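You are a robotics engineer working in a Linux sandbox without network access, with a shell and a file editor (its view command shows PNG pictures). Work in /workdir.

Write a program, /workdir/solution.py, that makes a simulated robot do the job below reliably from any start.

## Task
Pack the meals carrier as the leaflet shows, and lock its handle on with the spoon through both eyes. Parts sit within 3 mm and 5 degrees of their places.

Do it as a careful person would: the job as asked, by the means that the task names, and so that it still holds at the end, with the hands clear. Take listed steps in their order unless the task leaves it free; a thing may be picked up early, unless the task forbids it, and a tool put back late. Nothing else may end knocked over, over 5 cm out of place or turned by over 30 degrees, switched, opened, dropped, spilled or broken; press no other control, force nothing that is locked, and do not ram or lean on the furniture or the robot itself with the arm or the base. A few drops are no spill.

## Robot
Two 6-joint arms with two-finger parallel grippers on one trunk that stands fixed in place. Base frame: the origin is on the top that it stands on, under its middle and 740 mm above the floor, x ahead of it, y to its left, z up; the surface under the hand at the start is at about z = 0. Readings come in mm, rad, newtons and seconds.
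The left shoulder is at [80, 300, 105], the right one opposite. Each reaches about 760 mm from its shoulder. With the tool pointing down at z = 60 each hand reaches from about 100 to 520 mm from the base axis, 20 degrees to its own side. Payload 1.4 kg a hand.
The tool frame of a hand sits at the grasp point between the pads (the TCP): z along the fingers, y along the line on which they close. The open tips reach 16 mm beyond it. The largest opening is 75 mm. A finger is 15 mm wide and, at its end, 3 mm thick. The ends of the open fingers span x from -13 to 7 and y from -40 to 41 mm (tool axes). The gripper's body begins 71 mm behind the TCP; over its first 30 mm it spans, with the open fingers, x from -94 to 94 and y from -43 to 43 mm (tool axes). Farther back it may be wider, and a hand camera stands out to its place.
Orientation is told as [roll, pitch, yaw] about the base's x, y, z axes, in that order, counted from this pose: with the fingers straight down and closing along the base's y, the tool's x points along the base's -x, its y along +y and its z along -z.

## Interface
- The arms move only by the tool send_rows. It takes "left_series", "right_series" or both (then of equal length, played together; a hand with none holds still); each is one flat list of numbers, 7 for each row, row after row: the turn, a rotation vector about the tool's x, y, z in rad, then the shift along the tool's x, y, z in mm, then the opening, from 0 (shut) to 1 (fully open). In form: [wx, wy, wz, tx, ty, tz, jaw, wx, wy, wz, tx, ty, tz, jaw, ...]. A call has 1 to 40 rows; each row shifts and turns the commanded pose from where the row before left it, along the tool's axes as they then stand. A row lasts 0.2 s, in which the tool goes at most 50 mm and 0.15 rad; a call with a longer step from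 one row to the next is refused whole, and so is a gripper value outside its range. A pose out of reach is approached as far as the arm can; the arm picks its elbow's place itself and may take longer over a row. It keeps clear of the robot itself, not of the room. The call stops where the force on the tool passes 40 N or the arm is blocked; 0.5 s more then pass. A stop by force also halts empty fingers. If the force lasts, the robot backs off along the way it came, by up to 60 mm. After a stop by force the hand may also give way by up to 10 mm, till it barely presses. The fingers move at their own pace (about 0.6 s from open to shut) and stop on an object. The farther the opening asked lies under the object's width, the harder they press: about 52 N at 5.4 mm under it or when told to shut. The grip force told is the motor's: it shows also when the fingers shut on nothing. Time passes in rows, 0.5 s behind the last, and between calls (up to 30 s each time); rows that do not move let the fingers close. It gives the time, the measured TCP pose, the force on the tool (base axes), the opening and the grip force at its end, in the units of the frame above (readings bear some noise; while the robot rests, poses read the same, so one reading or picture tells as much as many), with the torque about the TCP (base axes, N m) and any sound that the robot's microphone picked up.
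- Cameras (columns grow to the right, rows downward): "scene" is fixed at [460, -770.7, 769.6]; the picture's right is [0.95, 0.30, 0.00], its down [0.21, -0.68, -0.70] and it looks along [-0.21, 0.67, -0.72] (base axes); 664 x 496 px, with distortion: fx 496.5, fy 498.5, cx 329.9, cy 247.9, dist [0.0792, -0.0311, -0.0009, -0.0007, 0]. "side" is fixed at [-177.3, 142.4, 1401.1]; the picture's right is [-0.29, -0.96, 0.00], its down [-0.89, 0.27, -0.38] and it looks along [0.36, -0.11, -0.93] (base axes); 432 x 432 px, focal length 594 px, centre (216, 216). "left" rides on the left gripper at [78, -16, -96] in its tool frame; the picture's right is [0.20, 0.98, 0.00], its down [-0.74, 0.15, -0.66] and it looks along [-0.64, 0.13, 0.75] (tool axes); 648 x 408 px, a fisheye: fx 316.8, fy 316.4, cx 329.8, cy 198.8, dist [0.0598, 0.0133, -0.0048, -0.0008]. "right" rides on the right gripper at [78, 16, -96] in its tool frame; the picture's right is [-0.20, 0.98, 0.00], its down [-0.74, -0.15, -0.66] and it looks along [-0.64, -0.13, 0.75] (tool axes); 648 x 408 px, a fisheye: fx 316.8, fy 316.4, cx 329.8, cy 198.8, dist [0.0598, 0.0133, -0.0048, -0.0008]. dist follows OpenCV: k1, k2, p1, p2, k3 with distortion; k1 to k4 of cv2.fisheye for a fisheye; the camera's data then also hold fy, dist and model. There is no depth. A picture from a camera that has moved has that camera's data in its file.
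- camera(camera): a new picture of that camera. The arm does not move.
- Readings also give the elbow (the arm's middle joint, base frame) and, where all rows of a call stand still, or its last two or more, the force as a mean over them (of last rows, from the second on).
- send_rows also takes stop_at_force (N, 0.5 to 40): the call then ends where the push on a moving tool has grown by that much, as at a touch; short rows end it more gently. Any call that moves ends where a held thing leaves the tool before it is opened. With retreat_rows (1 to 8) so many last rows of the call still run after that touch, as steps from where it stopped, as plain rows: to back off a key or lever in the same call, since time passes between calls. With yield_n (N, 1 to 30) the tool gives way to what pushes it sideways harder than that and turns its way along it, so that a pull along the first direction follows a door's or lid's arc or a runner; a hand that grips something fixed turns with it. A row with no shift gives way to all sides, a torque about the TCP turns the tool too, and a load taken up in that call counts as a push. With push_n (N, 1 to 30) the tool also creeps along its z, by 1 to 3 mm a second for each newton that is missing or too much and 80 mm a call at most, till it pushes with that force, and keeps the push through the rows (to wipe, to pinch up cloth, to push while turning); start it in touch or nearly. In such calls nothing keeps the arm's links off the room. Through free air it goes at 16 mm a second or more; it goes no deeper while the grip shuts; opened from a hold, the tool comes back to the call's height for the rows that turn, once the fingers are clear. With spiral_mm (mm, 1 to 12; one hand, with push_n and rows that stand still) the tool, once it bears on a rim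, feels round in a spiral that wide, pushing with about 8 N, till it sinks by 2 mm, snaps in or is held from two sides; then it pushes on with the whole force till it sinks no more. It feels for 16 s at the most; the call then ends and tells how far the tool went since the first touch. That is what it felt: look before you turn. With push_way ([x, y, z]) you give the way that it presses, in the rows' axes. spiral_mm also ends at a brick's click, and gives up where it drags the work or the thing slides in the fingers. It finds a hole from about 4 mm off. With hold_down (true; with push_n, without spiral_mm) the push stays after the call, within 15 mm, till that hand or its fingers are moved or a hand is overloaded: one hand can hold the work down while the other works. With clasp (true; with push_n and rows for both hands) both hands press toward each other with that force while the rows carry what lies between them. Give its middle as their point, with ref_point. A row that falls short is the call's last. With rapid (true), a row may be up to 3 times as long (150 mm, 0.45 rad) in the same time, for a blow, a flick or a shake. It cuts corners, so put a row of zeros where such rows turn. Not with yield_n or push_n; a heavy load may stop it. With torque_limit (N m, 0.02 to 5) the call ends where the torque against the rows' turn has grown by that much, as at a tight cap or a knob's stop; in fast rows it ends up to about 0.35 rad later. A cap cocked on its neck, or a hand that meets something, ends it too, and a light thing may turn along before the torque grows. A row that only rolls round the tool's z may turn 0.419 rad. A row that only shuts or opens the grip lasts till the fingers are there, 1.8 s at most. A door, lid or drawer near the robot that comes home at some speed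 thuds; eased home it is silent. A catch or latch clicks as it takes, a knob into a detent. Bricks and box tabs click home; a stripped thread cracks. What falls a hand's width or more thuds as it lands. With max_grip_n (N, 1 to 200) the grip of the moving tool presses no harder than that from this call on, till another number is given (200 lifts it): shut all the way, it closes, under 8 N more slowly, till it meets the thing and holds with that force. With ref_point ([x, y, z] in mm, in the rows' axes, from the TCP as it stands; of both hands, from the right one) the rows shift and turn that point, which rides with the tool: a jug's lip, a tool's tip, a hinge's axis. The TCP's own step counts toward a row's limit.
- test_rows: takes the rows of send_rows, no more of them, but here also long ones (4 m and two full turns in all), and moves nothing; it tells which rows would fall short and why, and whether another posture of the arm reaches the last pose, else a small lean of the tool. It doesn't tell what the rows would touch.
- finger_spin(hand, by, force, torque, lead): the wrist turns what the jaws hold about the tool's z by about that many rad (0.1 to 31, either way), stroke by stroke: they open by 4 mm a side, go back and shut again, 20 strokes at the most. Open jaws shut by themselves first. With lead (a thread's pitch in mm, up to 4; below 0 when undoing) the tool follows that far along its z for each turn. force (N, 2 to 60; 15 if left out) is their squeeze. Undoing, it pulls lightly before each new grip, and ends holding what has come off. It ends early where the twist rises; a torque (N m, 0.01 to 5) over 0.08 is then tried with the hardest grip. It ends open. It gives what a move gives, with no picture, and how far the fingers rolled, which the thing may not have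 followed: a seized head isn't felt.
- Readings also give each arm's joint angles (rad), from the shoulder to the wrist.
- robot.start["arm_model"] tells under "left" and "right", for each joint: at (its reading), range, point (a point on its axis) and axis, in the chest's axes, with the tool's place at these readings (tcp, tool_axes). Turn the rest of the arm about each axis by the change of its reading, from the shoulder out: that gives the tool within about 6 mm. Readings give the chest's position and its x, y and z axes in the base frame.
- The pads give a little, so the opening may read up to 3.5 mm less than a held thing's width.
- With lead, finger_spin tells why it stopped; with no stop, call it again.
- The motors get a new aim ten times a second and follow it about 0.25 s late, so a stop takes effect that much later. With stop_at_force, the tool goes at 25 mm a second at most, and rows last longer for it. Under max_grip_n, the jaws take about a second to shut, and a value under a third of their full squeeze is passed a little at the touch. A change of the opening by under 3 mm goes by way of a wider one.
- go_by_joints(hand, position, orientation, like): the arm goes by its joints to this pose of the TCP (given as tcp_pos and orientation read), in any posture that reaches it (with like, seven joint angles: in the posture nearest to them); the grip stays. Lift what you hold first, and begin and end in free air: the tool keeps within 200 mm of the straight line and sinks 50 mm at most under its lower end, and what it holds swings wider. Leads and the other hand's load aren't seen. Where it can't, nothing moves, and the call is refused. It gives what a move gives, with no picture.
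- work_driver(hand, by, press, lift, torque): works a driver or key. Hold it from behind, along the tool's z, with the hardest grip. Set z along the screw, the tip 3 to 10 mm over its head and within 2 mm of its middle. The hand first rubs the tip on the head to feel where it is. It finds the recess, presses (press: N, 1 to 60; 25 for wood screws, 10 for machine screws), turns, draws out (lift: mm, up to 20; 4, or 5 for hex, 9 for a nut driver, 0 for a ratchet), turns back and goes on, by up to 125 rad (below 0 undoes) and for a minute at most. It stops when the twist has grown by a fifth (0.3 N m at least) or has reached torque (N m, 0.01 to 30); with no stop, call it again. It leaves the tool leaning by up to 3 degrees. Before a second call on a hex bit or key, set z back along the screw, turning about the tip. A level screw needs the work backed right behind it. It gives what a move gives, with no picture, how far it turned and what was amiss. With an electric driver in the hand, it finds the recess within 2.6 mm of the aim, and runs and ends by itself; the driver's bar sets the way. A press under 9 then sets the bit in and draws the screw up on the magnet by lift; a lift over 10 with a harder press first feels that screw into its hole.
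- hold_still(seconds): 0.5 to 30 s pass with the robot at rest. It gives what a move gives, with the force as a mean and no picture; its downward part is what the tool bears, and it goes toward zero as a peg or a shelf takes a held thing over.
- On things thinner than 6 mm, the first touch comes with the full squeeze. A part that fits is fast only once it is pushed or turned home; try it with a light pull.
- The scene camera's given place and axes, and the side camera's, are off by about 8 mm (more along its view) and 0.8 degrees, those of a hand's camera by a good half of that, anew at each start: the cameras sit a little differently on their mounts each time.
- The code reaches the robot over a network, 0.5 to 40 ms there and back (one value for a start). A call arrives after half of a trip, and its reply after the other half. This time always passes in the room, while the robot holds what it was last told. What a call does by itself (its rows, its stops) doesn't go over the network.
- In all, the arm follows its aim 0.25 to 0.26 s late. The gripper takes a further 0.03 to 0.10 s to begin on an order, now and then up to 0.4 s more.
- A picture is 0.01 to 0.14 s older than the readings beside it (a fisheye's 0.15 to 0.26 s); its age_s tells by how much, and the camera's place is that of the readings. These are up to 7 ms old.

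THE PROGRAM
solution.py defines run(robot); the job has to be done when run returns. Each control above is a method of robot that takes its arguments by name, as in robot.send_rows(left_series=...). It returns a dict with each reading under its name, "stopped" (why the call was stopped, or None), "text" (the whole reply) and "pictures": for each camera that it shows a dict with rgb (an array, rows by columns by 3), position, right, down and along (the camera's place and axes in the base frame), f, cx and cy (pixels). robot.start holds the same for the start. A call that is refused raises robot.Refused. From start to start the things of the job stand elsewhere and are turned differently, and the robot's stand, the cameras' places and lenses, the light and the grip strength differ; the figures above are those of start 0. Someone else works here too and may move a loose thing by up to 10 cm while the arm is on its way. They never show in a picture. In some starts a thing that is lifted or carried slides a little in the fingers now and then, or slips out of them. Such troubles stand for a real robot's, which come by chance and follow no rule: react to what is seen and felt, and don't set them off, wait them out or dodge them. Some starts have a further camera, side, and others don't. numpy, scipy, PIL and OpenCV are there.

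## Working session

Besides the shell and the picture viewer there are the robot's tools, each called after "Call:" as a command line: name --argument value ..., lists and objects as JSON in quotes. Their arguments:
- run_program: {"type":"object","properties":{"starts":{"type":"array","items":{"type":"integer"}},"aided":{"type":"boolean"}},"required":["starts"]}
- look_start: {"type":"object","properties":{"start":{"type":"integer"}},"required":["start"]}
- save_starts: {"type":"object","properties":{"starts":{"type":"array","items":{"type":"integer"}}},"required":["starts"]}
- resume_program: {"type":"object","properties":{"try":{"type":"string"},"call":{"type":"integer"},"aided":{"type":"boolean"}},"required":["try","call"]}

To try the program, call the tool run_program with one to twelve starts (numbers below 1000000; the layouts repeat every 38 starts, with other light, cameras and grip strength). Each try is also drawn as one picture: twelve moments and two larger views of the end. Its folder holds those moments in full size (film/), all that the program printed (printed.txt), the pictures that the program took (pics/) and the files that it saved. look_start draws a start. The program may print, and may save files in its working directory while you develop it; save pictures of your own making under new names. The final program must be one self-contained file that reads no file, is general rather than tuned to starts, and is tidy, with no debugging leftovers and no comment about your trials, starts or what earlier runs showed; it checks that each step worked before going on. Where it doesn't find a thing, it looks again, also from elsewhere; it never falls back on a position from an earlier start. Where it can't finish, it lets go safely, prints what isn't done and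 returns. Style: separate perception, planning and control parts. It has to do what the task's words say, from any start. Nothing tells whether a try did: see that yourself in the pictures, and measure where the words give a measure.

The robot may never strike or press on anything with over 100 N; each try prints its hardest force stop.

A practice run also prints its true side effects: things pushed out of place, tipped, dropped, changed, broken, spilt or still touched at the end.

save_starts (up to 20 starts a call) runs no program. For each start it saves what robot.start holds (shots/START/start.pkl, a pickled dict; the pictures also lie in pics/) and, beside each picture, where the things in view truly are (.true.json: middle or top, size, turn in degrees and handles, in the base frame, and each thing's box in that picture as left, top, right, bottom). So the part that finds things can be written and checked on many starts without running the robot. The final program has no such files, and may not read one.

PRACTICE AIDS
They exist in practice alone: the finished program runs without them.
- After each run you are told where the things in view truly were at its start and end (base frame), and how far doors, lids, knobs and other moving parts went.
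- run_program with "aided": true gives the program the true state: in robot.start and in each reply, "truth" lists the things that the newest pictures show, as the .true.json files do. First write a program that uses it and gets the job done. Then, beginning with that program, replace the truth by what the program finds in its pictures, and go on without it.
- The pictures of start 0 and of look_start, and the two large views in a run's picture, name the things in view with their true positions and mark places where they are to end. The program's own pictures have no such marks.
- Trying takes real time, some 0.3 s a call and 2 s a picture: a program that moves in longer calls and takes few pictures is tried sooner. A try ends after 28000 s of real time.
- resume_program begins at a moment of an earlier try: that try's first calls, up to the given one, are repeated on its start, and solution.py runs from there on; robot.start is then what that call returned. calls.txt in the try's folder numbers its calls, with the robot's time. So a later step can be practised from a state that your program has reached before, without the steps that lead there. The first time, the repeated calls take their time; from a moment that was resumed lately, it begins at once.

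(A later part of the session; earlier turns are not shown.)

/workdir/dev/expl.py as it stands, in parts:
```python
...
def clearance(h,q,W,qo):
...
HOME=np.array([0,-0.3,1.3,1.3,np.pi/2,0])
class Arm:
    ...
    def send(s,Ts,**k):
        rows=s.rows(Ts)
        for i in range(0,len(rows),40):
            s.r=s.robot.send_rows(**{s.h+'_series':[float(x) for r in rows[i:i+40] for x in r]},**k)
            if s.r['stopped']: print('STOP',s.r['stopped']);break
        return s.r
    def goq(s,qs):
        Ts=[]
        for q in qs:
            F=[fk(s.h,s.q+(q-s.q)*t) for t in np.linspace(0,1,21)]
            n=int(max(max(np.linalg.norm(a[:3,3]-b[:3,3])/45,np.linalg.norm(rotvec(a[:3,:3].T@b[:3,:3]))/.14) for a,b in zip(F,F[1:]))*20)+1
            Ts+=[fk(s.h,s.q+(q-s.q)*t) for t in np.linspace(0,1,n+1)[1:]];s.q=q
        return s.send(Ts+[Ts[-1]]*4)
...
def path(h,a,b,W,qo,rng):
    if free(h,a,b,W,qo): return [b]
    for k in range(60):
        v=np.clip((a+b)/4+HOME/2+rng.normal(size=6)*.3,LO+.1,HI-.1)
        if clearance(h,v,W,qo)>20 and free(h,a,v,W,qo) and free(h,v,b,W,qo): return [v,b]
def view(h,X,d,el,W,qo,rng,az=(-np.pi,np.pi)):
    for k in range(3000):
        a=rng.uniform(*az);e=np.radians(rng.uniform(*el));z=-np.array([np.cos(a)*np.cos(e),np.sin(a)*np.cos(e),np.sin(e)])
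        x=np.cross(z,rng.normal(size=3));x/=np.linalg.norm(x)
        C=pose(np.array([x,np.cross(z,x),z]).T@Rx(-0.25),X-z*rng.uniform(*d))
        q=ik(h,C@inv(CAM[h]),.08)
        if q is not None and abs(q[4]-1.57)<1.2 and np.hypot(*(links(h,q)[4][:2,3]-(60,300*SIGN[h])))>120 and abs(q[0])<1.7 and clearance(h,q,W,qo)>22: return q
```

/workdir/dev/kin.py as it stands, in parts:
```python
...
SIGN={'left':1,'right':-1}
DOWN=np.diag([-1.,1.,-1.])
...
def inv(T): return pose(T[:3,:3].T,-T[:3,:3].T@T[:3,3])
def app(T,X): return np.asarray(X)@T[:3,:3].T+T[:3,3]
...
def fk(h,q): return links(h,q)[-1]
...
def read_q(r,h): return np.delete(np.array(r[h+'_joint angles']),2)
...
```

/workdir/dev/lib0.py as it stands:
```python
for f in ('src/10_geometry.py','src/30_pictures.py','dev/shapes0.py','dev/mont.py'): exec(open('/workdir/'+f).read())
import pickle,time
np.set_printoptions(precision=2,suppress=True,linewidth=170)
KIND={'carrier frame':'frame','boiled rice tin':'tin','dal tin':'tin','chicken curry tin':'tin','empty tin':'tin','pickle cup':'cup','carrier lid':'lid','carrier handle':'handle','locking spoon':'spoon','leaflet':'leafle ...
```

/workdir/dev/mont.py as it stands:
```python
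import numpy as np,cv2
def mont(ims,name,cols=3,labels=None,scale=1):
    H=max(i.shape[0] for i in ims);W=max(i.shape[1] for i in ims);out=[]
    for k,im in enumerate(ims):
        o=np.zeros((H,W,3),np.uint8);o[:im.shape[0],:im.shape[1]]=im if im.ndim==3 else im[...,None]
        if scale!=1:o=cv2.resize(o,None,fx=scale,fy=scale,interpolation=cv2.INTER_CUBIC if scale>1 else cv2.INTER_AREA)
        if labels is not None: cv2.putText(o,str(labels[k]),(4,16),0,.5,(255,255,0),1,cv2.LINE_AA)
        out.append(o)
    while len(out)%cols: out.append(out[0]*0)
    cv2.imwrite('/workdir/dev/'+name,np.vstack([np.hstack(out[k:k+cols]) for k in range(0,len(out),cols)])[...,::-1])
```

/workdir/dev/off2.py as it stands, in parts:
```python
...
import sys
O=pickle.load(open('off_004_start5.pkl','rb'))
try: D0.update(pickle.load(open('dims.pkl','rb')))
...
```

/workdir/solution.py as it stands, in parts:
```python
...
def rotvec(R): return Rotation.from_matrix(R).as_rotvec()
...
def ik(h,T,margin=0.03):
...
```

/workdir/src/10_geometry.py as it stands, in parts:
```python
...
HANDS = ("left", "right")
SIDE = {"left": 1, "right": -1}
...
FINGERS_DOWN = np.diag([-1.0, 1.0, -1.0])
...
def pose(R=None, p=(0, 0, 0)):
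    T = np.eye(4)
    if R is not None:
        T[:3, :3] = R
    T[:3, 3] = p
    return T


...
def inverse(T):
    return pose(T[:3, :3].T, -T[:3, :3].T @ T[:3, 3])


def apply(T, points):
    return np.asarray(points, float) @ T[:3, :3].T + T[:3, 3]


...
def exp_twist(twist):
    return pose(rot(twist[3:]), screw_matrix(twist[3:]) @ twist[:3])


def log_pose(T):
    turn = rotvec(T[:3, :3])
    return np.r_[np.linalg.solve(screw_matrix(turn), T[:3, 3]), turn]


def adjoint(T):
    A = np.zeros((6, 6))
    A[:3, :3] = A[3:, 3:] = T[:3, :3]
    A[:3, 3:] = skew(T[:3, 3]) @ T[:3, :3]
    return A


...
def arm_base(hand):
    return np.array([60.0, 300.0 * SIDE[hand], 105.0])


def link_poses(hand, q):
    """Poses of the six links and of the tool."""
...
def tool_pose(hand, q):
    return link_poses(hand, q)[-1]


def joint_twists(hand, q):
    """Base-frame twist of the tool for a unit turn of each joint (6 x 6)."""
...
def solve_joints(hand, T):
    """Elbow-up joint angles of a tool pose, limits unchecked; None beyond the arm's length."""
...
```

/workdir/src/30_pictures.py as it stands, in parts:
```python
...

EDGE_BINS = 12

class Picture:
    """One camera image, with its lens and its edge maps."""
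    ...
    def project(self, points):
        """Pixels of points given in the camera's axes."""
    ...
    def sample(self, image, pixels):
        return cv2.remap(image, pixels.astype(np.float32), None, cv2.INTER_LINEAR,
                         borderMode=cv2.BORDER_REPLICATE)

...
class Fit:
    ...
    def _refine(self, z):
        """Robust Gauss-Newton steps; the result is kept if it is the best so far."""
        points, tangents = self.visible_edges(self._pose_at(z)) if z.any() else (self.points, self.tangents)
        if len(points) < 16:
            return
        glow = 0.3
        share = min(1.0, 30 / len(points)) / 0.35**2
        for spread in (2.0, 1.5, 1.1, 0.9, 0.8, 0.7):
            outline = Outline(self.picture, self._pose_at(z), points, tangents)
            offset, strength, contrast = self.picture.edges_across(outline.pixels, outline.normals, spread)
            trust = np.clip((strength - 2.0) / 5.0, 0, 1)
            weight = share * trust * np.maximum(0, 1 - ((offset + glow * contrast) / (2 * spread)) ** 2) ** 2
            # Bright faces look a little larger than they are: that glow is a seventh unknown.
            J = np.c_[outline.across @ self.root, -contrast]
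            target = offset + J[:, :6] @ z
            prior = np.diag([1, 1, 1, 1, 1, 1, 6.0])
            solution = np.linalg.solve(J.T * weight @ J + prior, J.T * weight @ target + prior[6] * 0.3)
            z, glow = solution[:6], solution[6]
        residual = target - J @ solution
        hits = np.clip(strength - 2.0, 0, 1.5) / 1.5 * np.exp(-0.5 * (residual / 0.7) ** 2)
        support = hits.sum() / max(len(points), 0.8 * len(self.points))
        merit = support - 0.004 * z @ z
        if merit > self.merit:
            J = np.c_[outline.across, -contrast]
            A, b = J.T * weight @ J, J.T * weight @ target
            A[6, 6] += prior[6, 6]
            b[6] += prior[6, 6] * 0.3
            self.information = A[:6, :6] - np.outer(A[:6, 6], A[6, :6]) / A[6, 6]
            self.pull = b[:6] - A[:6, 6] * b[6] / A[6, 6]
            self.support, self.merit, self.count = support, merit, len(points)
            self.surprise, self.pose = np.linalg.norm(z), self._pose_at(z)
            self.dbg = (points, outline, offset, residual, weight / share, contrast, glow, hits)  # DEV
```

View /workdir/dev/a.png

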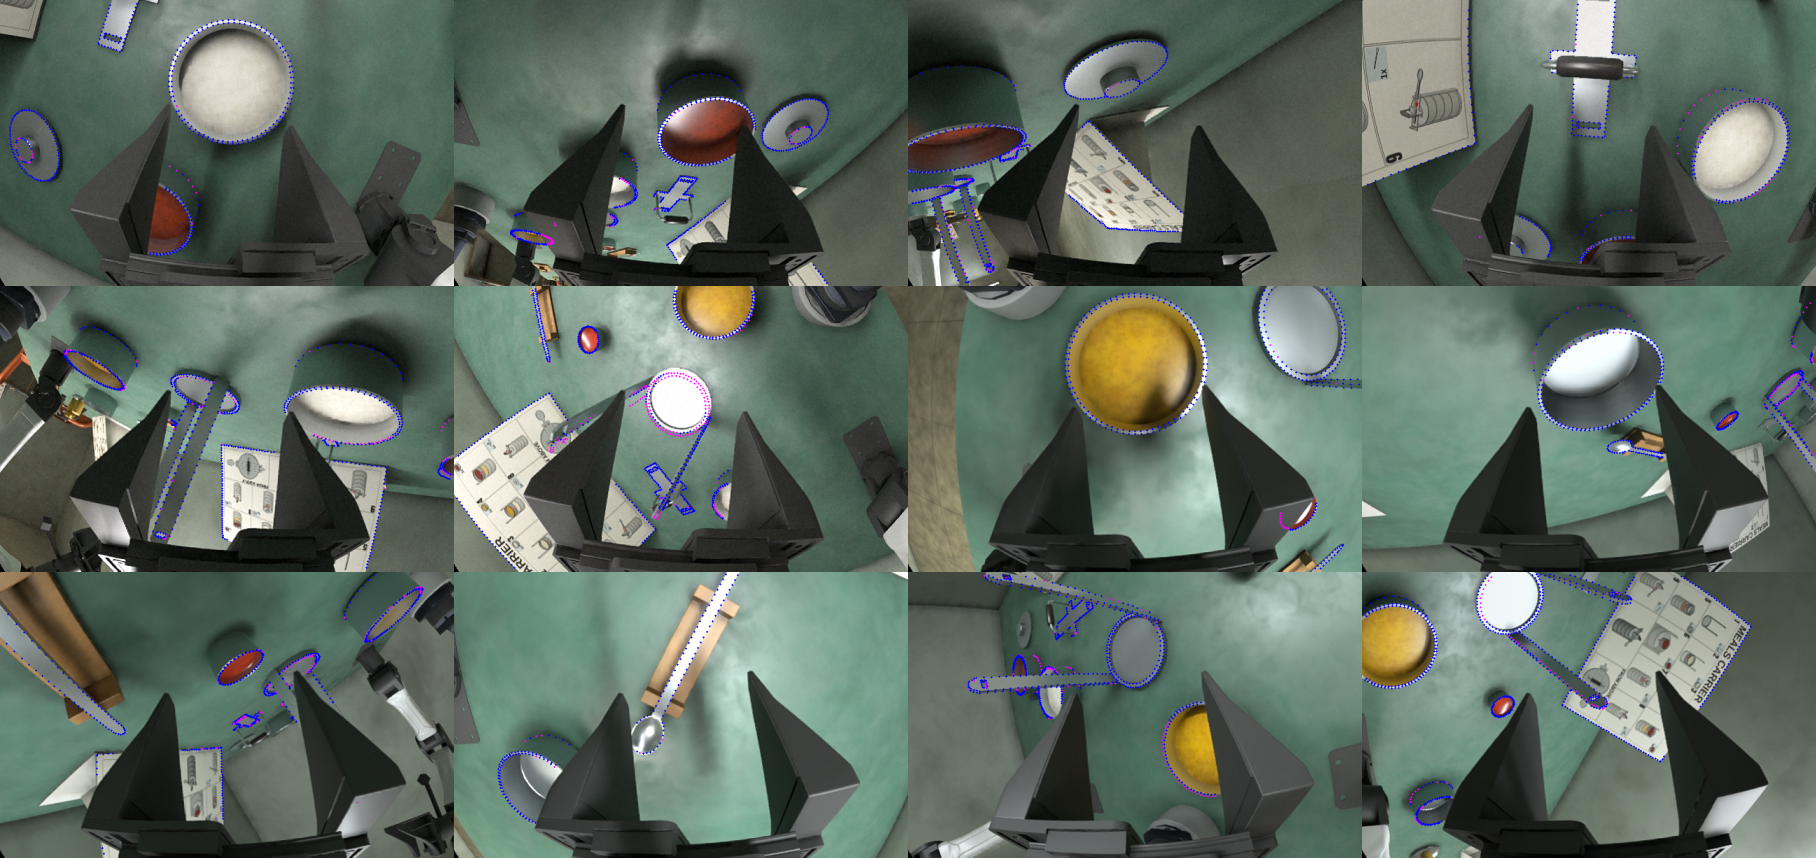

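```bash
cd /workdir/dev; export OMP_NUM_THREADS=1 OPENBLAS_NUM_THREADS=1; cat > off3.py <<'E'
from lib0 import *
from scipy.optimize import least_squares
import sys
O=pickle.load(open('cams5.pkl','rb'))
CAM={h:pose(np.array([[0.2029*s,0.9792,0],[-0.7386,0.1531*s,-0.6565],[-0.6428,0.1332*s,0.7544]]).T,(78.2,-16.2*s,-96.7)) for h,s in SIDE.items()}
def read_pose(r,h): return pose(Rotation.from_euler('xyz',r[h+'_orientation']).as_matrix()@FINGERS_DOWN,r[h+'_tcp_pos'])
MASS=[(0.15,(0,0,0)),(1.47,(0,0,130)),(0.98,(-54,0,121)),(0.47,(0,0,60)),(0.40,(0,0,36)),(0.70,(0,0,80))]
def tau(h,q):
    L=link_poses(h,q);J=joint_twists(h,q);t=np.zeros(6)
    for i,(m,c) in enumerate(MASS):
        p=apply(L[i],c);f=np.array([0,0,-9.81*m]);t[:i+1]+=(np.r_[f,np.cross(p,f)]@J)[:i+1]/1000
    return t
for h in HANDS:
    D=[o for o in O if o['cam']==h]
    for o in D:
        o['q']=solve_joints(h,o['told']@inverse(CAM[h]));o['t']=tau(h,o['q']);w,V=np.linalg.eigh(o['info']);o['L']=(V*np.sqrt(np.maximum(w,0))).T
    feats={'off':lambda o:np.ones(6),'tau':lambda o:o['t'],'sgn':lambda o:np.tanh(o['t']/.05),'gain':lambda o:o['q']-[0,0,1.5,0,1.57,0],'cos':lambda o:np.cos(o['q']-[0,0,1.5,0,1.57,0]),'s2':lambda o:np.sin(2*o['q']),'c2':lambda o:np.cos(2*o['q'])}
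    for use in ([],['off'],['off','tau'],['off','sgn'],['off','gain'],['off','tau','sgn'],['off','tau','gain'],['off','tau','gain','sgn'],['off','tau','gain','cos'],['off','tau','gain','cos','sgn']):
        def err(x): return [log_pose(inverse(o['C'])@tool_pose(h,o['q']+sum(feats[u](o)*x[6+6*k:12+6*k]/1000 for k,u in enumerate(use)))@CAM[h]@exp_twist(x[:6]*[1,1,1,.001,.001,.001])) for o in D]
        def res(x): return np.r_[np.concatenate([o['L']@e for o,e in zip(D,err(x))]),x/30]
        s=least_squares(res,np.zeros(6+6*len(use)),loss='soft_l1',f_scale=2)
        print(h,use,'cost %.0f'%s.cost,np.median(np.abs(err(s.x)),0)*[1,1,1,57,57,57])
        if len(use)>=4 or use==['off','tau']: print(s.x.reshape(-1,6).round(1))
E
python3 off3.py
```

```text
left [] cost 13123 [3.3  3.21 1.82 1.2  1.27 1.25]
left ['off'] cost 5930 [1.5  2.29 1.47 0.14 0.2  0.21]
left ['off', 'tau'] cost 4550 [1.14 2.11 1.59 0.28 0.23 0.16]
[[ -3.2  -1.   -2.8   1.5  17.  -11.2]
 [  5.4 -45.9  41.6 -40.8  20.5  20.6]
 [ -0.    2.4  -1.2   4.1  12.1   0. ]]
left ['off', 'sgn'] cost 5635 [1.22 2.39 1.5  0.17 0.2  0.22]
left ['off', 'gain'] cost 3316 [0.99 1.48 0.65 0.3  0.2  0.25]
left ['off', 'tau', 'sgn'] cost 4384 [1.15 1.91 1.39 0.28 0.25 0.2 ]
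left ['off', 'tau', 'gain'] cost 3180 [1.12 1.39 0.62 0.37 0.23 0.15]
left ['off', 'tau', 'gain', 'sgn'] cost 3070 [1.05 1.38 0.6  0.36 0.24 0.21]
[[ -3.4  -1.6  -2.4   2.2  17.  -12.4]
 [  3.8 -69.1  50.6 -38.1  23.8  21.6]
 [  0.    5.9 -11.7  12.7  18.7  -0. ]
 [ 14.9 -32.3  -6.   -5.7  10.9   1.4]
 [ -0.    1.7  50.6   2.5   0.    0. ]]
left ['off', 'tau', 'gain', 'cos'] cost 2997 [0.85 1.57 0.66 0.32 0.21 0.17]
[[ -3.2  -1.   -3.1   2.3  17.4 -11.9]
 [ 15.8 -81.5  92.6 -71.3  23.1  21.5]
 [ -0.    5.3  -7.7  10.1  22.6   0. ]
 [  9.7 -25.8  -8.7  14.4  12.6   1.3]
 [-12.   20.6 -13.3  26.   -0.3   1.3]]
left ['off', 'tau', 'gain', 'cos', 'sgn'] cost 2891 [0.86 1.59 0.68 0.32 0.2  0.16]
[[ -3.4  -1.3  -2.7   2.2  17.1 -12.3]
 [ 14.1 -79.6  53.  -51.9  22.3  21.6]
 [  0.    6.6 -10.    8.1  30.   -0. ]
 [ 10.9 -39.   -9.7   1.4  13.7   0.8]
 [-10.    7.5 -13.9  13.6   2.2   2.7]
 [ -0.    2.5  53.    1.9  -1.5   0. ]]
right [] cost 3997 [1.03 1.21 0.7  0.54 0.35 0.29]
right ['off'] cost 2055 [0.69 0.44 0.57 0.24 0.15 0.24]
right ['off', 'tau'] cost 1374 [0.47 0.45 0.34 0.19 0.15 0.13]
[[-0.7 -1.1  5.7 -7.2  1.  -7.5]
 [ 4.2 -7.6  9.5 -9.1 11.1 -6.3]
 [ 0.   0.5 -0.6  8.   9.5  0. ]]
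right ['off', 'sgn'] cost 1508 [0.62 0.46 0.39 0.19 0.13 0.17]
right ['off', 'gain'] cost 1697 [0.76 0.51 0.58 0.2  0.13 0.14]
right ['off', 'tau', 'sgn'] cost 1257 [0.59 0.42 0.37 0.12 0.13 0.12]
right ['off', 'tau', 'gain'] cost 1347 [0.48 0.37 0.32 0.16 0.15 0.11]
right ['off', 'tau', 'gain', 'sgn'] cost 1234 [0.59 0.47 0.42 0.14 0.15 0.11]
[[ -0.8  -1.5   5.8  -8.3   1.4  -7.3]
 [  4.4  -8.3   7.   -7.5  10.9  -6.4]
 [  0.    2.2  -1.7   5.8  11.3  -0. ]
 [ -0.2 -12.3   0.5  -0.    5.2   0.4]
 [  0.   -8.2   6.8   1.9   3.1   0. ]]
right ['off', 'tau', 'gain', 'cos'] cost 1244 [0.52 0.45 0.26 0.18 0.17 0.09]
[[ -0.7  -1.4   5.6  -7.5   0.9  -7.5]
 [  5.5 -24.3  19.2 -27.6   0.2  -6.4]
 [ -0.    2.7  -2.7  10.7  -5.3   0. ]
 [ -1.1 -14.5   2.3  12.5  -9.    0.7]
 [ -1.    5.5  -1.5  12.   12.9   1.6]]
right ['off', 'tau', 'gain', 'cos', 'sgn'] cost 1189 [0.57 0.41 0.4  0.11 0.15 0.11]
[[ -0.7  -1.6   5.7  -8.1   1.1  -7.4]
 [  6.2 -10.7   6.5 -14.2   7.1  -6.6]
 [  0.    2.2  -1.8   6.8   4.4  -0. ]
 [ -1.1 -11.6   1.8   4.5   0.2   0.5]
 [ -1.9   5.    0.4   5.1   4.6   1.5]
 [  0.  -10.6   6.5   1.7   2.5   0. ]]
```

```bash
cd /workdir/dev; export OMP_NUM_THREADS=1 OPENBLAS_NUM_THREADS=1; sed -n '1,/^    return t/p' off3.py > off4.py; cat >> off4.py <<'E'
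# linear-Gaussian evidence of error models
from scipy.optimize import minimize
data=[]
for f in sys.argv[1:] or ['cams5.pkl']:
  O=pickle.load(open(f,'rb'))
  for h in HANDS:
    D=[o for o in O if o['cam']==h];prev=np.array([0,-0.3,1.3,1.3,np.pi/2,0]);G={};y=[];N={}
    for o in D:
        q=solve_joints(h,o['told']@inverse(CAM[h]));t=tau(h,q);w,V=np.linalg.eigh(o['info']);Lw=(V*np.sqrt(np.maximum(w,0))).T
        A=Lw@adjoint(inverse(o['told']));J=A@joint_twists(h,q);Ls=link_poses(h,q);q0=q-[0,0,1.5,0,1.57,0]
        y.append(Lw@log_pose(inverse(o['told'])@o['C']))
        B=A@adjoint(pose(p=arm_base(h)*(1,1,0)))
        g=dict(mt=Lw[:,:3],mr=Lw[:,3:]/1e3,off=J/1e3,tauA=(J*t)[:,:3]/1e3,tauW=(J*t)[:,3:]/1e3,sgn=J*np.tanh(t/.05)/1e3,gain=J*q0/1e3,h1=np.c_[J*np.cos(q0),J*np.sin(q0)]/1e3,h2=np.c_[J*np.cos(2*q0),J*np.sin(2*q0)]/1e3,dirn=J*np.sign(q-prev)/1e3,
           bt=B[:,:3],br=B[:,3:]/1e3,lt=np.hstack([A@adjoint(T)[:,:3] for T in Ls[:5]]),lr=np.hstack([A@adjoint(T)[:,3:] for T in Ls[:5]])/1e3)
        for k in g: G.setdefault(k,[]).append(g[k])
        for k,v in dict(nA=J[:,:3]/1e3,nW=J[:,3:]/1e3,nt=Lw[:,:3],meas=np.eye(6)).items(): N.setdefault(k,[]).append(v@v.T)
        prev=q
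    from scipy.linalg import block_diag
    G={k:np.vstack(v) for k,v in G.items()}
    data.append((np.concatenate(y),{**{k:v@v.T for k,v in G.items()},**{k:block_diag(*v) for k,v in N.items()}},G))
keys=list(data[0][1])
def f(x):
    c=0;gr=np.zeros(len(x))
    for y,K,G in data:
        S=sum(np.exp(2*a)*K[k] for a,k in zip(x,keys));Si=np.linalg.inv(S);al=Si@y
        c+=.5*y@al+.5*np.linalg.slogdet(S)[1];M=Si-np.outer(al,al)
        gr+=[np.exp(2*a)*np.sum(M*K[k]) for a,k in zip(x,keys)]
    return c,gr
s=minimize(f,np.zeros(len(keys)),jac=True,method='L-BFGS-B',bounds=[(-4,5)]*len(keys))
print(s.fun,' '.join('%s=%.2f'%(k,np.exp(a)) for k,a in zip(keys,s.x)))
for y,K,G in data:
    S=sum(np.exp(2*a)*K[k] for a,k in zip(s.x,keys));al=np.linalg.solve(S,y)
    print(' '.join(k+str((np.exp(2*a)*G[k].T@al).round(1)) for a,k in zip(s.x,keys) if k in G and a>-1.5 and k not in('lt','lr')))
E
python3 off4.py
```

```text
819.2124562032058 mt=2.55 mr=5.41 off=15.56 tauA=0.60 tauW=4.64 sgn=1.75 gain=0.02 h1=0.36 h2=1.00 dirn=0.75 bt=3.42 br=5.30 lt=0.12 lr=1.01 nA=0.02 nW=1.24 nt=0.72 meas=2.24
mt[-0.9 -2.5 -2.2] mr[0.7 7.3 1.2] off[  5.6  -2.6  -9.5 -19.6  22.1  37.3] tauA[ 0.   0.6 -0.4] tauW[ 5.8  3.7 -0. ] sgn[ 0.   0.2 -0.1 -0.3  2.6 -0. ] h1[-0.   0.  -0.  -0.   0.  -0.1  0.   0.  -0.1  0.  -0.1  0.3] h2[-1.2  1.  -0.1 -0.4 -0.  -1.2  0.2  0.4 -0.7  0.2 -0.7  1.8] dirn[-1.  -0.3 -0.1 -0.5  0.2 -0.8] bt[-6.9 -0.3 -3.7] br[-1.4 -9.9 -0.7]
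mt[ 0.5 -0.7  5.1] mr[-6.3 -3.  -4.7] off[  2.   -4.4  -1.6  -2.7  11.6 -11.8] tauA[0.  0.5 0.2] tauW[3.9 1.9 0. ] sgn[ 0.  -0.1 -0.   1.4  1.7  0. ] h1[-0.  0.  0.  0.  0.  0. -0.  0. -0. -0.  0.  0.] h2[-0.3  0.3 -0.   0.1 -0.   0.6 -0.8  0.3 -0.6  0.1 -0.2 -0.2] dirn[-1.2  0.1  0.3 -0.7 -0.2 -0.7] bt[-0.7  0.6 -2.3] br[-0.8 -3.6  0.2]
```

```bash
cd /workdir/dev
cat kin.py expl.py > ../solution.py; cat >> ../solution.py <<'E'
def run(robot):
    W=robot.start['truth'];T={t['name']:t for t in W};rng=np.random.default_rng(0)
    A={h:Arm(robot,h) for h in SIGN};log=[]
    def sync(h,q):
        F=fk(h,q);A[h].cmd=F;A[h].q=q
        A[h].r=robot.go_by_joints(hand=h,position=list(F[:3,3]),orientation=list(Rotation.from_matrix(F[:3,:3]@DOWN).as_euler('xyz')))
    for h in A: A[h].goq([HOME]);sync(h,HOME)
    def shot(c,tag,r):
        o=robot.camera(camera=c);p=o['pictures'][c]
        for t in o['truth']: T[t['name']]=t
        W[:]=T.values()
        log.append(dict(cam=c,tag=tag,pic=p,truth=list(W),r={k:v for k,v in r.items() if k not in('text','truth')},qc={h:A[h].q for h in A}))
    def look(h,tag,X,d,el,**k):
        o='left' if h=='right' else 'right'
        for tr in range(6):
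            q=view(h,np.array(X,float),d,el,W,A[o].q,rng,**k)
            if q is None: print('noview',h,tag);return
            if clearance(h,q,W,A[o].q)<40: continue
            P=path(h,A[h].q,q,W,A[o].q,rng)
            if P:
                r=A[h].goq(P);shot(h,tag,r)
                if np.abs(read_q(r,h)-q).max()>.04:
                    print({k:v for k,v in r.items() if k not in robot.start and 'mean' not in k});A[h].q=read_q(r,h);A[h].cmd=read_pose(r,h)
                return True
    steps=[]
    for h in A:
        q0=np.array([0.2,0.1,1.4,1.1,1.57,0]);A[h].goq([q0])
        for d in [.004]*8+[-.004]*12+[.03,-.03,.06,-.06]:
            A[h].q=A[h].q+d;r=A[h].send([fk(h,A[h].q)]);r2=robot.hold_still(seconds=.5) if abs(d)>.01 else r
            print(h[0],'%.0f'%((A[h].q-q0)[0]*1000),np.rint((read_q(r,h)-A[h].q)*1000),np.rint((read_q(r2,h)-A[h].q)*1000) if r2 is not r else '')
        A[h].goq([HOME])
        if h=='left': break
    for h,names in(('left',['boiled rice tin','chicken curry tin','carrier handle','carrier frame']),('right',['dal tin','empty tin','pickle cup','carrier frame'])):
        o='left' if h=='right' else 'right'
        for n in names:
            for el in((65,90),(35,55)): look(h,n,T[n]['centre'],(240,340),el)
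        look(h,'x',(400,520*SIGN[h]+100*SIGN[h],0),(200,240),(70,90))
        for j in(1,.6,.2,0):
            A[h].jaw=j;r=A[h].send([A[h].cmd]*6);shot(h,'jaw',r)
        A[h].jaw=1
        A[h].goq(path(h,A[h].q,HOME,W,A[o].q,rng));sync(h,HOME)
    q=np.array([0.5,0.2,1.0,1.1,1.57,0]);A['left'].goq([q]);G=fk('left',q)
    for k in range(3):
        if look('right','hand',app(G,(-44,0,-80)),(270,310),(-15,15),az=(-2.3,-1.8)): break
    for roll,j in((0,1),(.8,1),(1.57,1),(1.57,0),(-.8,0),(-1.57,0),(-1.57,1),(-2,1)):
        q=q.copy();q[5]=roll;A['left'].jaw=j;r=A['left'].goq([q]);shot('right','hand',r)
    pickle.dump((W,log),open('log.pkl','wb'))
    A['right'].goq([HOME]);A['left'].goq([HOME])
    r=A['left'].send([pose(p=(0,0,30*k))@A['left'].cmd for k in range(1,6)]);print({k:v for k,v in r.items() if k not in robot.start},r['left_tcp_pos'],A['left'].cmd[:3,3])
E
```

```text
(no output)
```

Call:
run_program --starts '[20]' --aided true

```text
start 20: the program crashed; ended at 28 s after 30 calls; force stops 0; side effects: none; picture: runs/005_start20/film.png
truly, at the start (base frame, mm): carrier frame middle [270.0, 11.0, 110.0], turned -15.0 degrees; boiled rice tin middle [297.0, 156.0, 24.0], turned -86.0 degrees; dal tin middle [193.0, -153.0, 24.0], turned -109.0 degrees; chicken curry tin middle [280.0, 309.0, 24.0], turned 132.0 degrees; empty tin middle [273.0, -372.0, 24.0], turned 159.0 degrees; pickle cup middle [442.0, 19.0, 14.0], turned 44.0 degrees; carrier lid middle [434.0, 368.0, 12.0], turned -173.0 degrees; carrier handle middle [453.0, 147.0, 30.0], turned -93.0 degrees; locking spoon middle [367.0, -181.0, 24.0], turned -92.0 degrees; spoon rest middle [367.0, -179.0, 12.0], turned -92.0 degrees; leaflet middle [628.0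, 14.0, 133.0], turned -90.0 degrees
truly, at the end (base frame, mm): carrier frame middle [270.0, 11.0, 110.0], turned -15.0 degrees; boiled rice tin middle [297.0, 156.0, 24.0], turned -86.0 degrees; dal tin middle [193.0, -153.0, 24.0], turned -109.0 degrees; chicken curry tin middle [280.0, 309.0, 24.0], turned 132.0 degrees; empty tin middle [273.0, -372.0, 24.0], turned 159.0 degrees; pickle cup middle [442.0, 19.0, 14.0], turned 44.0 degrees; carrier lid middle [434.0, 368.0, 12.0], turned -173.0 degrees; carrier handle middle [453.0, 147.0, 30.0], turned -93.0 degrees; locking spoon middle [367.0, -181.0, 24.0], turned -92.0 degrees; leaflet middle [628.0, 14.0, 133.0], turned -90.0 degrees; spoon rest middle [367.0, -179.0, 12.0], turned -92.0 degrees
l 4 [ -3.   2. -11.   6.  -1.  -4.] 
l 8 [-6. -3. -5.  0. -7. -8.] 
l 12 [-4. -0. -7.  0. -1. -3.] 
l 16 [-1. -1. -8.  1.  1. -4.] 
l 20 [-4. -5.  4. -3. -5. -8.] 
l 24 [-1. -4. -2. -3. -1. -1.] 
l 28 [ 1. -4. -4. -1. -1. -4.] 
l 32 [-2. -5. -3. -3.  0. -1.] 
l 28 [-1.  3. -2.  5. -1.  3.] 
l 24 [3. 7. 2. 5. 1. 4.] 
l 20 [ 3.  7. -1.  6.  2.  1.] 
l 16 [2. 4. 1. 5. 2. 5.] 
l 12 [3. 3. 3. 7. 5. 7.] 
l 8 [3. 2. 6. 2. 5. 4.] 
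l 4 [4. 6. 4. 4. 6. 8.] 
l 0 [2. 5. 0. 1. 3. 3.] 
l -4 [ 5.  7. -3.  5.  5.  6.] 
l -8 [2. 7. 3. 2. 0. 1.] 
l -12 [ 2.  5.  1.  6. -1.  5.] 
l -16 [3. 3. 7. 3. 5. 7.] 
l 14 [-1. -9.  3. -6.  1. -4.] [-1. -9.  3. -6. -1. -4.]
l -16 [1. 0. 9. 3. 1. 0.] [3. 0. 9. 2. 1. 0.]
Traceback (most recent call last):
  File "solution.py", line 123, in run
    A[h].q=A[h].q+d;r=A[h].send([fk(h,A[h].q)]);r2=robot.hold_still(seconds=.5) if abs(d)>.01 else r
                      ~~~~~~~~~^^^^^^^^^^^^^^^^
  File "solution.py", line 72, in send
    s.r=s.robot.send_rows(**{s.h+'_series':[float(x) for r in rows[i:i+40] for x in r]},**k)
        ~~~~~~~~~~~~~~~~~^^^^^^^^^^^^^^^^^^^^^^^^^^^^^^^^^^^^^^^^^^^^^^^^^^^^^^^^^^^^^^^^^^^
Refused: row 1 steps farther than a row can; nothing moved
```

```bash
cd /workdir; ls runs/
```

```text
003_start2
004_start5
005_start20
```

```bash
cd /workdir; python3 - <<'E'
s=open('solution.py').read()
a=s.index("        for d in [.004]*8");b=s.index("        A[h].goq([HOME])\n        if h=='left'")
s=s[:a]+'''        for d,n in [((0,0,0),1)]*2+[((.05,0,0),1)]*4+[((0,0,-1),1)]*4+[((0,0,-1),4)]*4+[((0,1,0),1)]*3:
            r=A[h].send([pose(p=d)@A[h].cmd]*n);M=read_pose(r,h)
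            print(d,n,np.round(M[:3,3]-A[h].cmd[:3,3],1),np.rint(1000*rotvec(M[:3,:3]@A[h].cmd[:3,:3].T)))
        A[h].q=ik(h,A[h].cmd)
'''+s[b:]
open('solution.py','w').write(s)
E
```

```text
(no output)
```

Call:
run_program --starts '[20]' --aided true

```text
start 20: the program ran to its end; ended at 176 s after 101 calls; force stops 0; side effects: none; picture: runs/006_start20/film.png
truly, at the start (base frame, mm): carrier frame middle [270.0, 11.0, 110.0], turned -15.0 degrees; boiled rice tin middle [297.0, 156.0, 24.0], turned -86.0 degrees; dal tin middle [193.0, -153.0, 24.0], turned -109.0 degrees; chicken curry tin middle [280.0, 309.0, 24.0], turned 132.0 degrees; empty tin middle [273.0, -372.0, 24.0], turned 159.0 degrees; pickle cup middle [442.0, 19.0, 14.0], turned 44.0 degrees; carrier lid middle [434.0, 368.0, 12.0], turned -173.0 degrees; carrier handle middle [453.0, 147.0, 30.0], turned -93.0 degrees; locking spoon middle [367.0, -181.0, 24.0], turned -92.0 degrees; spoon rest middle [367.0, -179.0, 12.0], turned -92.0 degrees; leaflet middle [628.0, 14.0, 133.0], turned -90.0 degrees
truly, at the end (base frame, mm): carrier frame middle [270.0, 11.0, 110.0], turned -15.0 degrees; boiled rice tin middle [297.0, 156.0, 24.0], turned -86.0 degrees; dal tin middle [193.0, -153.0, 24.0], turned -109.0 degrees; chicken curry tin middle [280.0, 309.0, 24.0], turned 132.0 degrees; empty tin middle [273.0, -372.0, 24.0], turned 159.0 degrees; pickle cup middle [442.0, 19.0, 14.0], turned 44.0 degrees; carrier lid middle [434.0, 368.0, 12.0], turned -173.0 degrees; carrier handle middle [453.0, 147.0, 30.0], turned -93.0 degrees; locking spoon middle [367.0, -181.0, 24.0], turned -92.0 degrees; spoon rest middle [367.0, -179.0, 12.0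], turned -92.0 degrees
(0, 0, 0) 1 [-0.5  0.7  1.4] [1. 2. 1.]
(0, 0, 0) 1 [-0.5  0.7  1.4] [1. 2. 1.]
(0.05, 0, 0) 1 [-0.6  0.7  1.4] [1. 2. 1.]
(0.05, 0, 0) 1 [-0.6  0.6  1.4] [1. 2. 1.]
(0.05, 0, 0) 1 [-0.7  0.6  1.4] [1. 2. 1.]
(0.05, 0, 0) 1 [-0.7  0.6  1.4] [1. 2. 1.]
(0, 0, -1) 1 [0.1 0.2 2. ] [ 0. -2. -1.]
(0, 0, -1) 1 [0.3 1.5 2.2] [ 0. -2.  3.]
(0, 0, -1) 1 [0.2 0.9 0.6] [1. 2. 3.]
(0, 0, -1) 1 [0.1 0.4 0. ] [2. 5. 1.]
(0, 0, -1) 4 [-0.  -0.1 -1.5] [2. 7. 1.]
(0, 0, -1) 4 [-0.  -0.  -0.6] [2. 7. 1.]
(0, 0, -1) 4 [-0.1  0.1 -1.1] [2. 5. 1.]
(0, 0, -1) 4 [ 0.1  0.2 -1.6] [2. 7. 1.]
(0, 1, 0) 1 [ 0.3 -0.  -2.3] [2. 7. 3.]
(0, 1, 0) 1 [ 0.3 -1.1 -2.3] [2. 7. 3.]
(0, 1, 0) 1 [ 0.2 -1.  -1.7] [2. 5. 3.]
{'left hand out of reach, approached as far as the arm can': "row 4 (row 4: the arm would meet the robot's body; short by 4.0 mm and 0.07 rad)", "left joints allow a turn about the tool's z of": [0.0, -0.349]}
{"left joints allow a turn about the tool's z of": [1.222, -0.349]}
{'left hand out of reach, approached as far as the arm can': 'row 2 (row 2: joint 4 at its end (1 is at the shoulder); short by 15.0 mm and 0.0 rad)', "left joints allow a turn about the tool's z of": [2.094, -2.094]} [324.3, 300.9, 392.5] [325.60173592 300.         497.15399991]
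```

```bash
cd /workdir/dev; python3 -c "
from mont import *
import pickle
W,L=pickle.load(open('../runs/006_start20/log.pkl','rb'))
ids=[i for i,l in enumerate(L) if l['tag'] in('jaw','hand')]
mont([L[i]['pic']['rgb'] for i in ids],'a.png',5,ids,scale=.6)
"
```

```text
(no output)
```

View /workdir/dev/a.png

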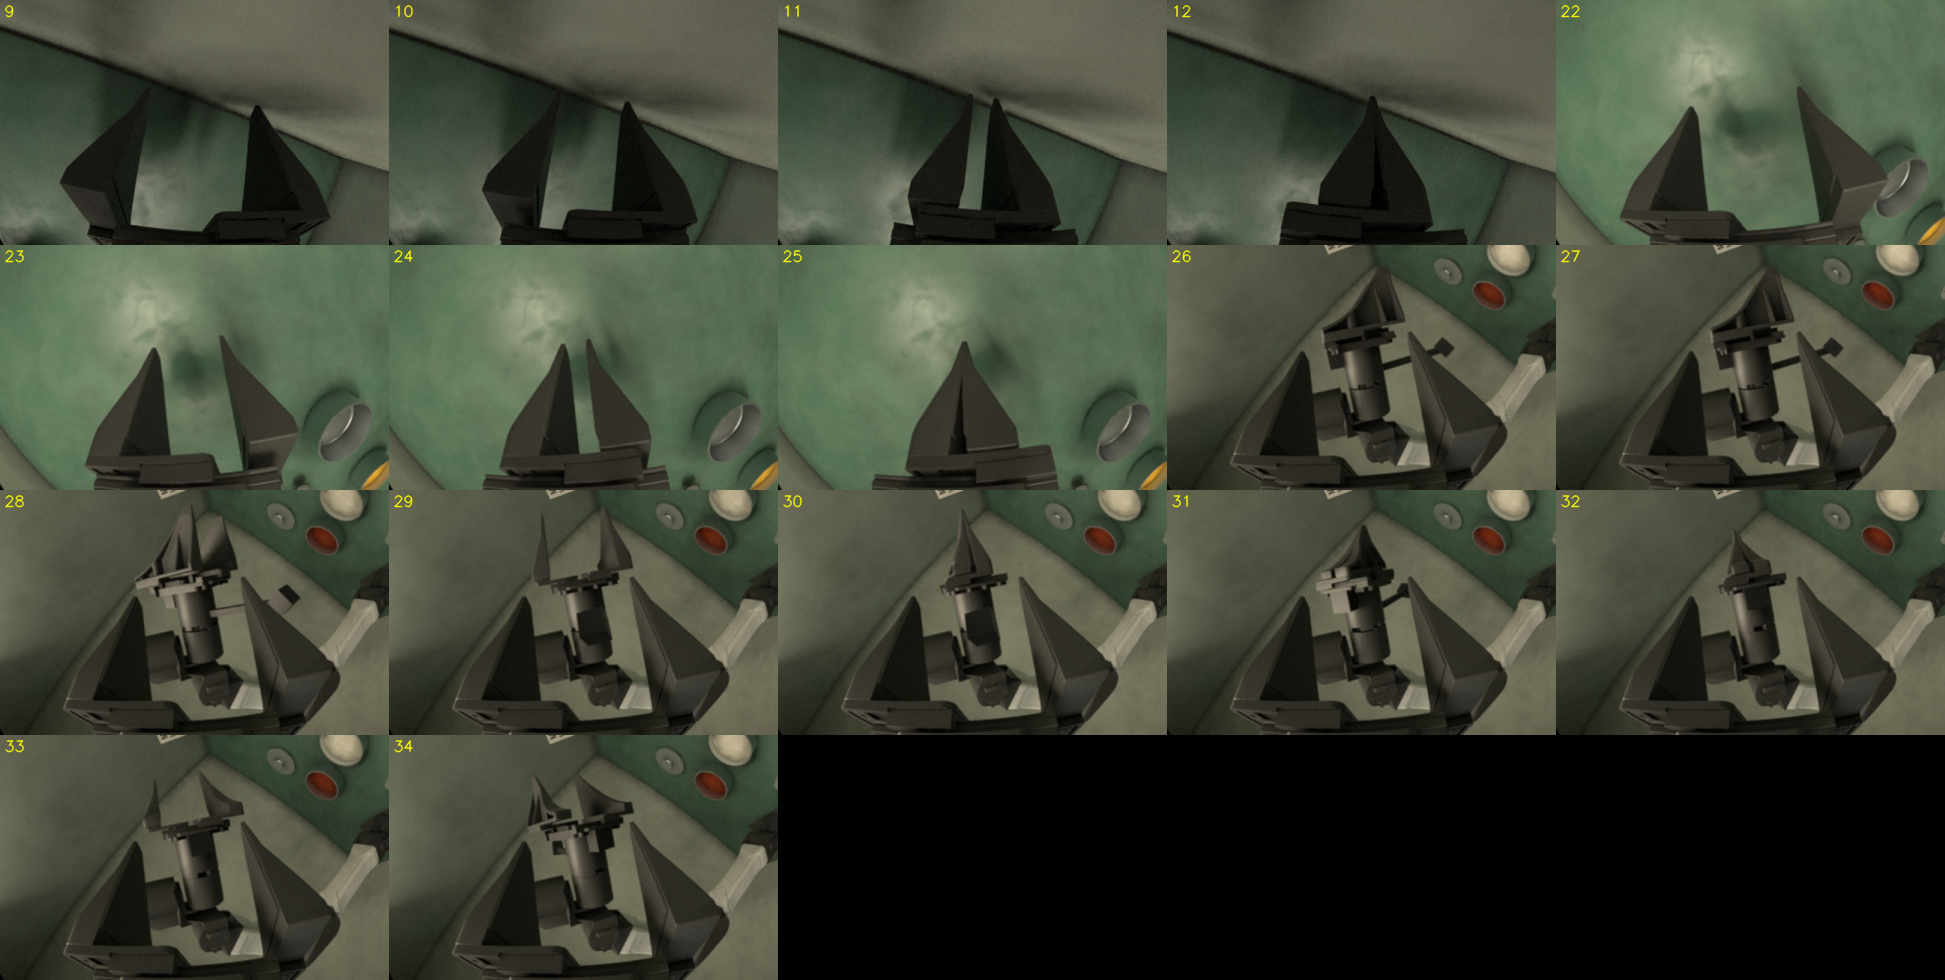

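```bash
cd /workdir/dev; export OMP_NUM_THREADS=1 OPENBLAS_NUM_THREADS=1; sed -i 's/prior\[6\] \* 0.3/prior[6] * GLOW/; s/prior\[6, 6\] \* 0.3/prior[6, 6] * GLOW/; s/glow = 0.3/glow = GLOW/; s/^EDGE_BINS = 12/EDGE_BINS = 12\nGLOW = 0.7  # pixels by which a bright face overlaps a black one/' ../src/30_pictures.py
sed -i "s/,0)<58/,0)<(58 if run.startswith('004') else 40 if h=='left' else 58)/" off1.py
python3 off1.py 006_start20 >/dev/null; cp dims.pkl dims5.pkl; sed "s/off_004_start5/off_006_start20/; s/cams5/cams20/; s/pickle.dump(D0.*//" off2.py > off2b.py; python3 off2b.py; python3 off4.py cams5.pkl cams20.pkl | sed 's/h1\[[^]]*\]//; s/h2\[[^]]*\]//'
sed -n '1,/^    return t/p' off3.py > t.py; cat >> t.py <<'E'
E=[]
for i in range(38):
    s=pickle.load(open(f'../shots/{i}/start.pkl','rb'))
    for h in HANDS:
        T=[tool_pose(h,np.delete(s['arm_model'][h]['at'],2)),read_pose(s,h),tool_pose(h,np.delete(s[h+'_joint angles'],2)),Picture(s['pictures'][h]).told_pose@inverse(CAM[h])]
        E.append([log_pose(inverse(T[0])@t)*[1,1,1,1e3,1e3,1e3] for t in T[1:]])
print(np.std(E,0),np.mean(E[::2],0)[2],np.mean(E[1::2],0)[2])
E
python3 t.py
```

```text
0.2290876982785601 [ 1.06 -0.65 -0.13]
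tR=52.00 tRi=49.56 tH=47.00 tF=6.17 fR=55.89 fRi=50.67 fH=9.47 ux0=57.03 ux1=60.08 uw=10.07 uc=212.74 ut=220.73 utw=4.67 ew=6.16 e0=201.61 e1=207.53 lR=53.33 lH=7.28 kR=17.89 kH=23.52 hL=69.96 hW=15.91 hT=3.01 cW=9.71 cL=37.90 s0=55.49 s1=61.62 sW=11.25 cR=22.77 cRi=22.63 cH=26.49 pW=4.52 pZ=26.38 pT=-104.00 pC=-94.24 pTw=1.89 bX=82.81 bA=21.17 bB=14.86 bZ=26.45 LW=210.13 Ly0=-96.00 Lz0=4.87 Ly1=53.48 Lz1=265.38
1131.4804699124088 mt=2.94 mr=5.18 off=24.57 tauA=0.59 tauW=4.16 sgn=1.87 gain=0.02 h1=0.27 h2=0.86 dirn=0.73 bt=8.32 br=4.95 lt=0.23 lr=0.96 nA=0.02 nW=1.28 nt=0.69 meas=1.87
mt[-0.6 -2.5 -2.1] mr[0.7 5.7 3. ] off[  6.1  -3.1 -10.4 -19.   22.1  40. ] tauA[ 0.   0.6 -0.3] tauW[ 5.5  3.7 -0. ] sgn[ 0.   0.3 -0.1 -0.2  2.7 -0. ]   dirn[-1.  -0.3 -0.2 -0.5  0.2 -0.8] bt[-7.  -0.3 -3.8] br[ -1.2 -10.   -0.2]
mt[ 0.6 -0.7  5.1] mr[-6.3 -3.5 -4.1] off[  2.   -5.1  -1.3  -2.9  11.5 -12.8] tauA[0.  0.5 0.3] tauW[3.7 1.8 0. ] sgn[ 0.  -0.  -0.   1.5  1.8  0. ]   dirn[-1.3  0.1  0.4 -0.7 -0.2 -0.7] bt[-0.7  0.5 -2.2] br[-0.8 -3.5  0.1]
mt[-4.9 -0.2  1.9] mr[0.8 1.3 2.9] off[ -5.1  -3.2 -14.5 -87.6  -6.3  12. ] tauA[ 0.   0.5 -0.1] tauW[ 2.3 -0.6 -0. ] sgn[ 0.  -0.  -0.1  0.6  0.7 -0. ]   dirn[-0.7 -0.3  0.1 -0.   0.5  0.2] bt[-25.   -1.9  -2.2] br[-1.  -1.6  0.2]
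mt[ 5.1 -0.9  2.5] mr[4.6 8.5 2.4] off[ -1.9  -1.2  11.2  28.3  12.2 -40.9] tauA[0.  0.4 0. ] tauW[ 1.4  3.1 -0. ] sgn[ 0.  -0.   0.1  0.2  2.6 -0. ]   dirn[-1.3 -0.2  0.   0.1  0.1  0. ] bt[ 9.5  4.6 -1.6] br[ 0.2 -7.9 -0.1]
[[0.11 0.12 0.11 0.57 0.62 0.58]
 [0.2  0.2  0.21 0.56 0.93 0.69]
 [0.23 0.19 0.25 0.84 0.95 0.81]] [ 0.05 -0.07 -0.12 -0.15 -0.09  0.15] [ 0.02  0.02 -0.02 -0.08 -0.05  0.11]
```

```bash
cd /workdir/dev; export OMP_NUM_THREADS=1 OPENBLAS_NUM_THREADS=1; sed -n '1,/^    return t/p' off3.py > t.py; cat >> t.py <<'E'
P={'left':([-4.9,-.2,1.9,.0008,.0013,.0029],[-5.1,-3.2,-14.5,-87.6,-6.3,12],[-25,-1.9,-2.2,-.001,-.0016,0]),'right':([5.1,-.9,2.5,.0046,.0085,.0024],[-1.9,-1.2,11.2,28.3,12.2,-40.9],[9.5,4.6,-1.6,0,-.0079,0])}
def tool(h,r):
    q=solve_joints(h,read_pose(r,h));B=pose(p=arm_base(h)*(1,1,0));t=tau(h,q)
    return B@exp_twist(np.array(P[h][2]))@inverse(B)@tool_pose(h,q+(np.array(P[h][1])+t*[0,.45,0,2,2,0])/1e3)
if __name__=='__main__':
  W,L=pickle.load(open('../runs/006_start20/log.pkl','rb'))
  ims=[]
  for i,ax,c in((27,0,45),(29,1,-20),(30,1,-20),(32,1,-70),(33,1,-70)):
    l=L[i];pic=Picture(l['pic']);C=tool('right',l['r'])@CAM['right']@exp_twist(np.array(P['right'][0]));M=inverse(C)@tool('left',l['r'])
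    e=inverse(M)[:3,3];print(e)
    if ax==0:c*=np.sign(e[1])
    lo,hi=(-130,110) if ax==0 else (-90,90)
    u,z=np.meshgrid(np.arange(lo,hi,1/3),np.arange(-210,30,1/3));X=np.zeros(u.shape+(3,));X[...,ax]=u;X[...,1-ax]=c;X[...,2]=z
    im=(255*(pic.sample(pic.rgb,pic.project(apply(M,X)))/150.).clip(0,1)**.7).astype(np.uint8)
    for g in range(-200,120,20):
        im[:,(g-lo)*3 if lo<=g<hi else 0][::3]=(255,0,0) if g else (0,255,0);im[(g+210)*3 if g<30 else 0][::3]=(255,0,0) if g else (0,255,0)
    ims.append(im)
  cv2.imwrite('a.png',np.vstack([np.hstack(ims[:3]),np.hstack([ims[0]*0]+ims[3:])])[...,::-1])
E
python3 t.py
```

```text
[ -88.27 -275.16  -66.87]
[229.75 -46.68 -70.86]
[229.43 -45.4  -70.51]
[-317.56   44.7   -70.98]
[-317.12   44.32  -69.29]
```

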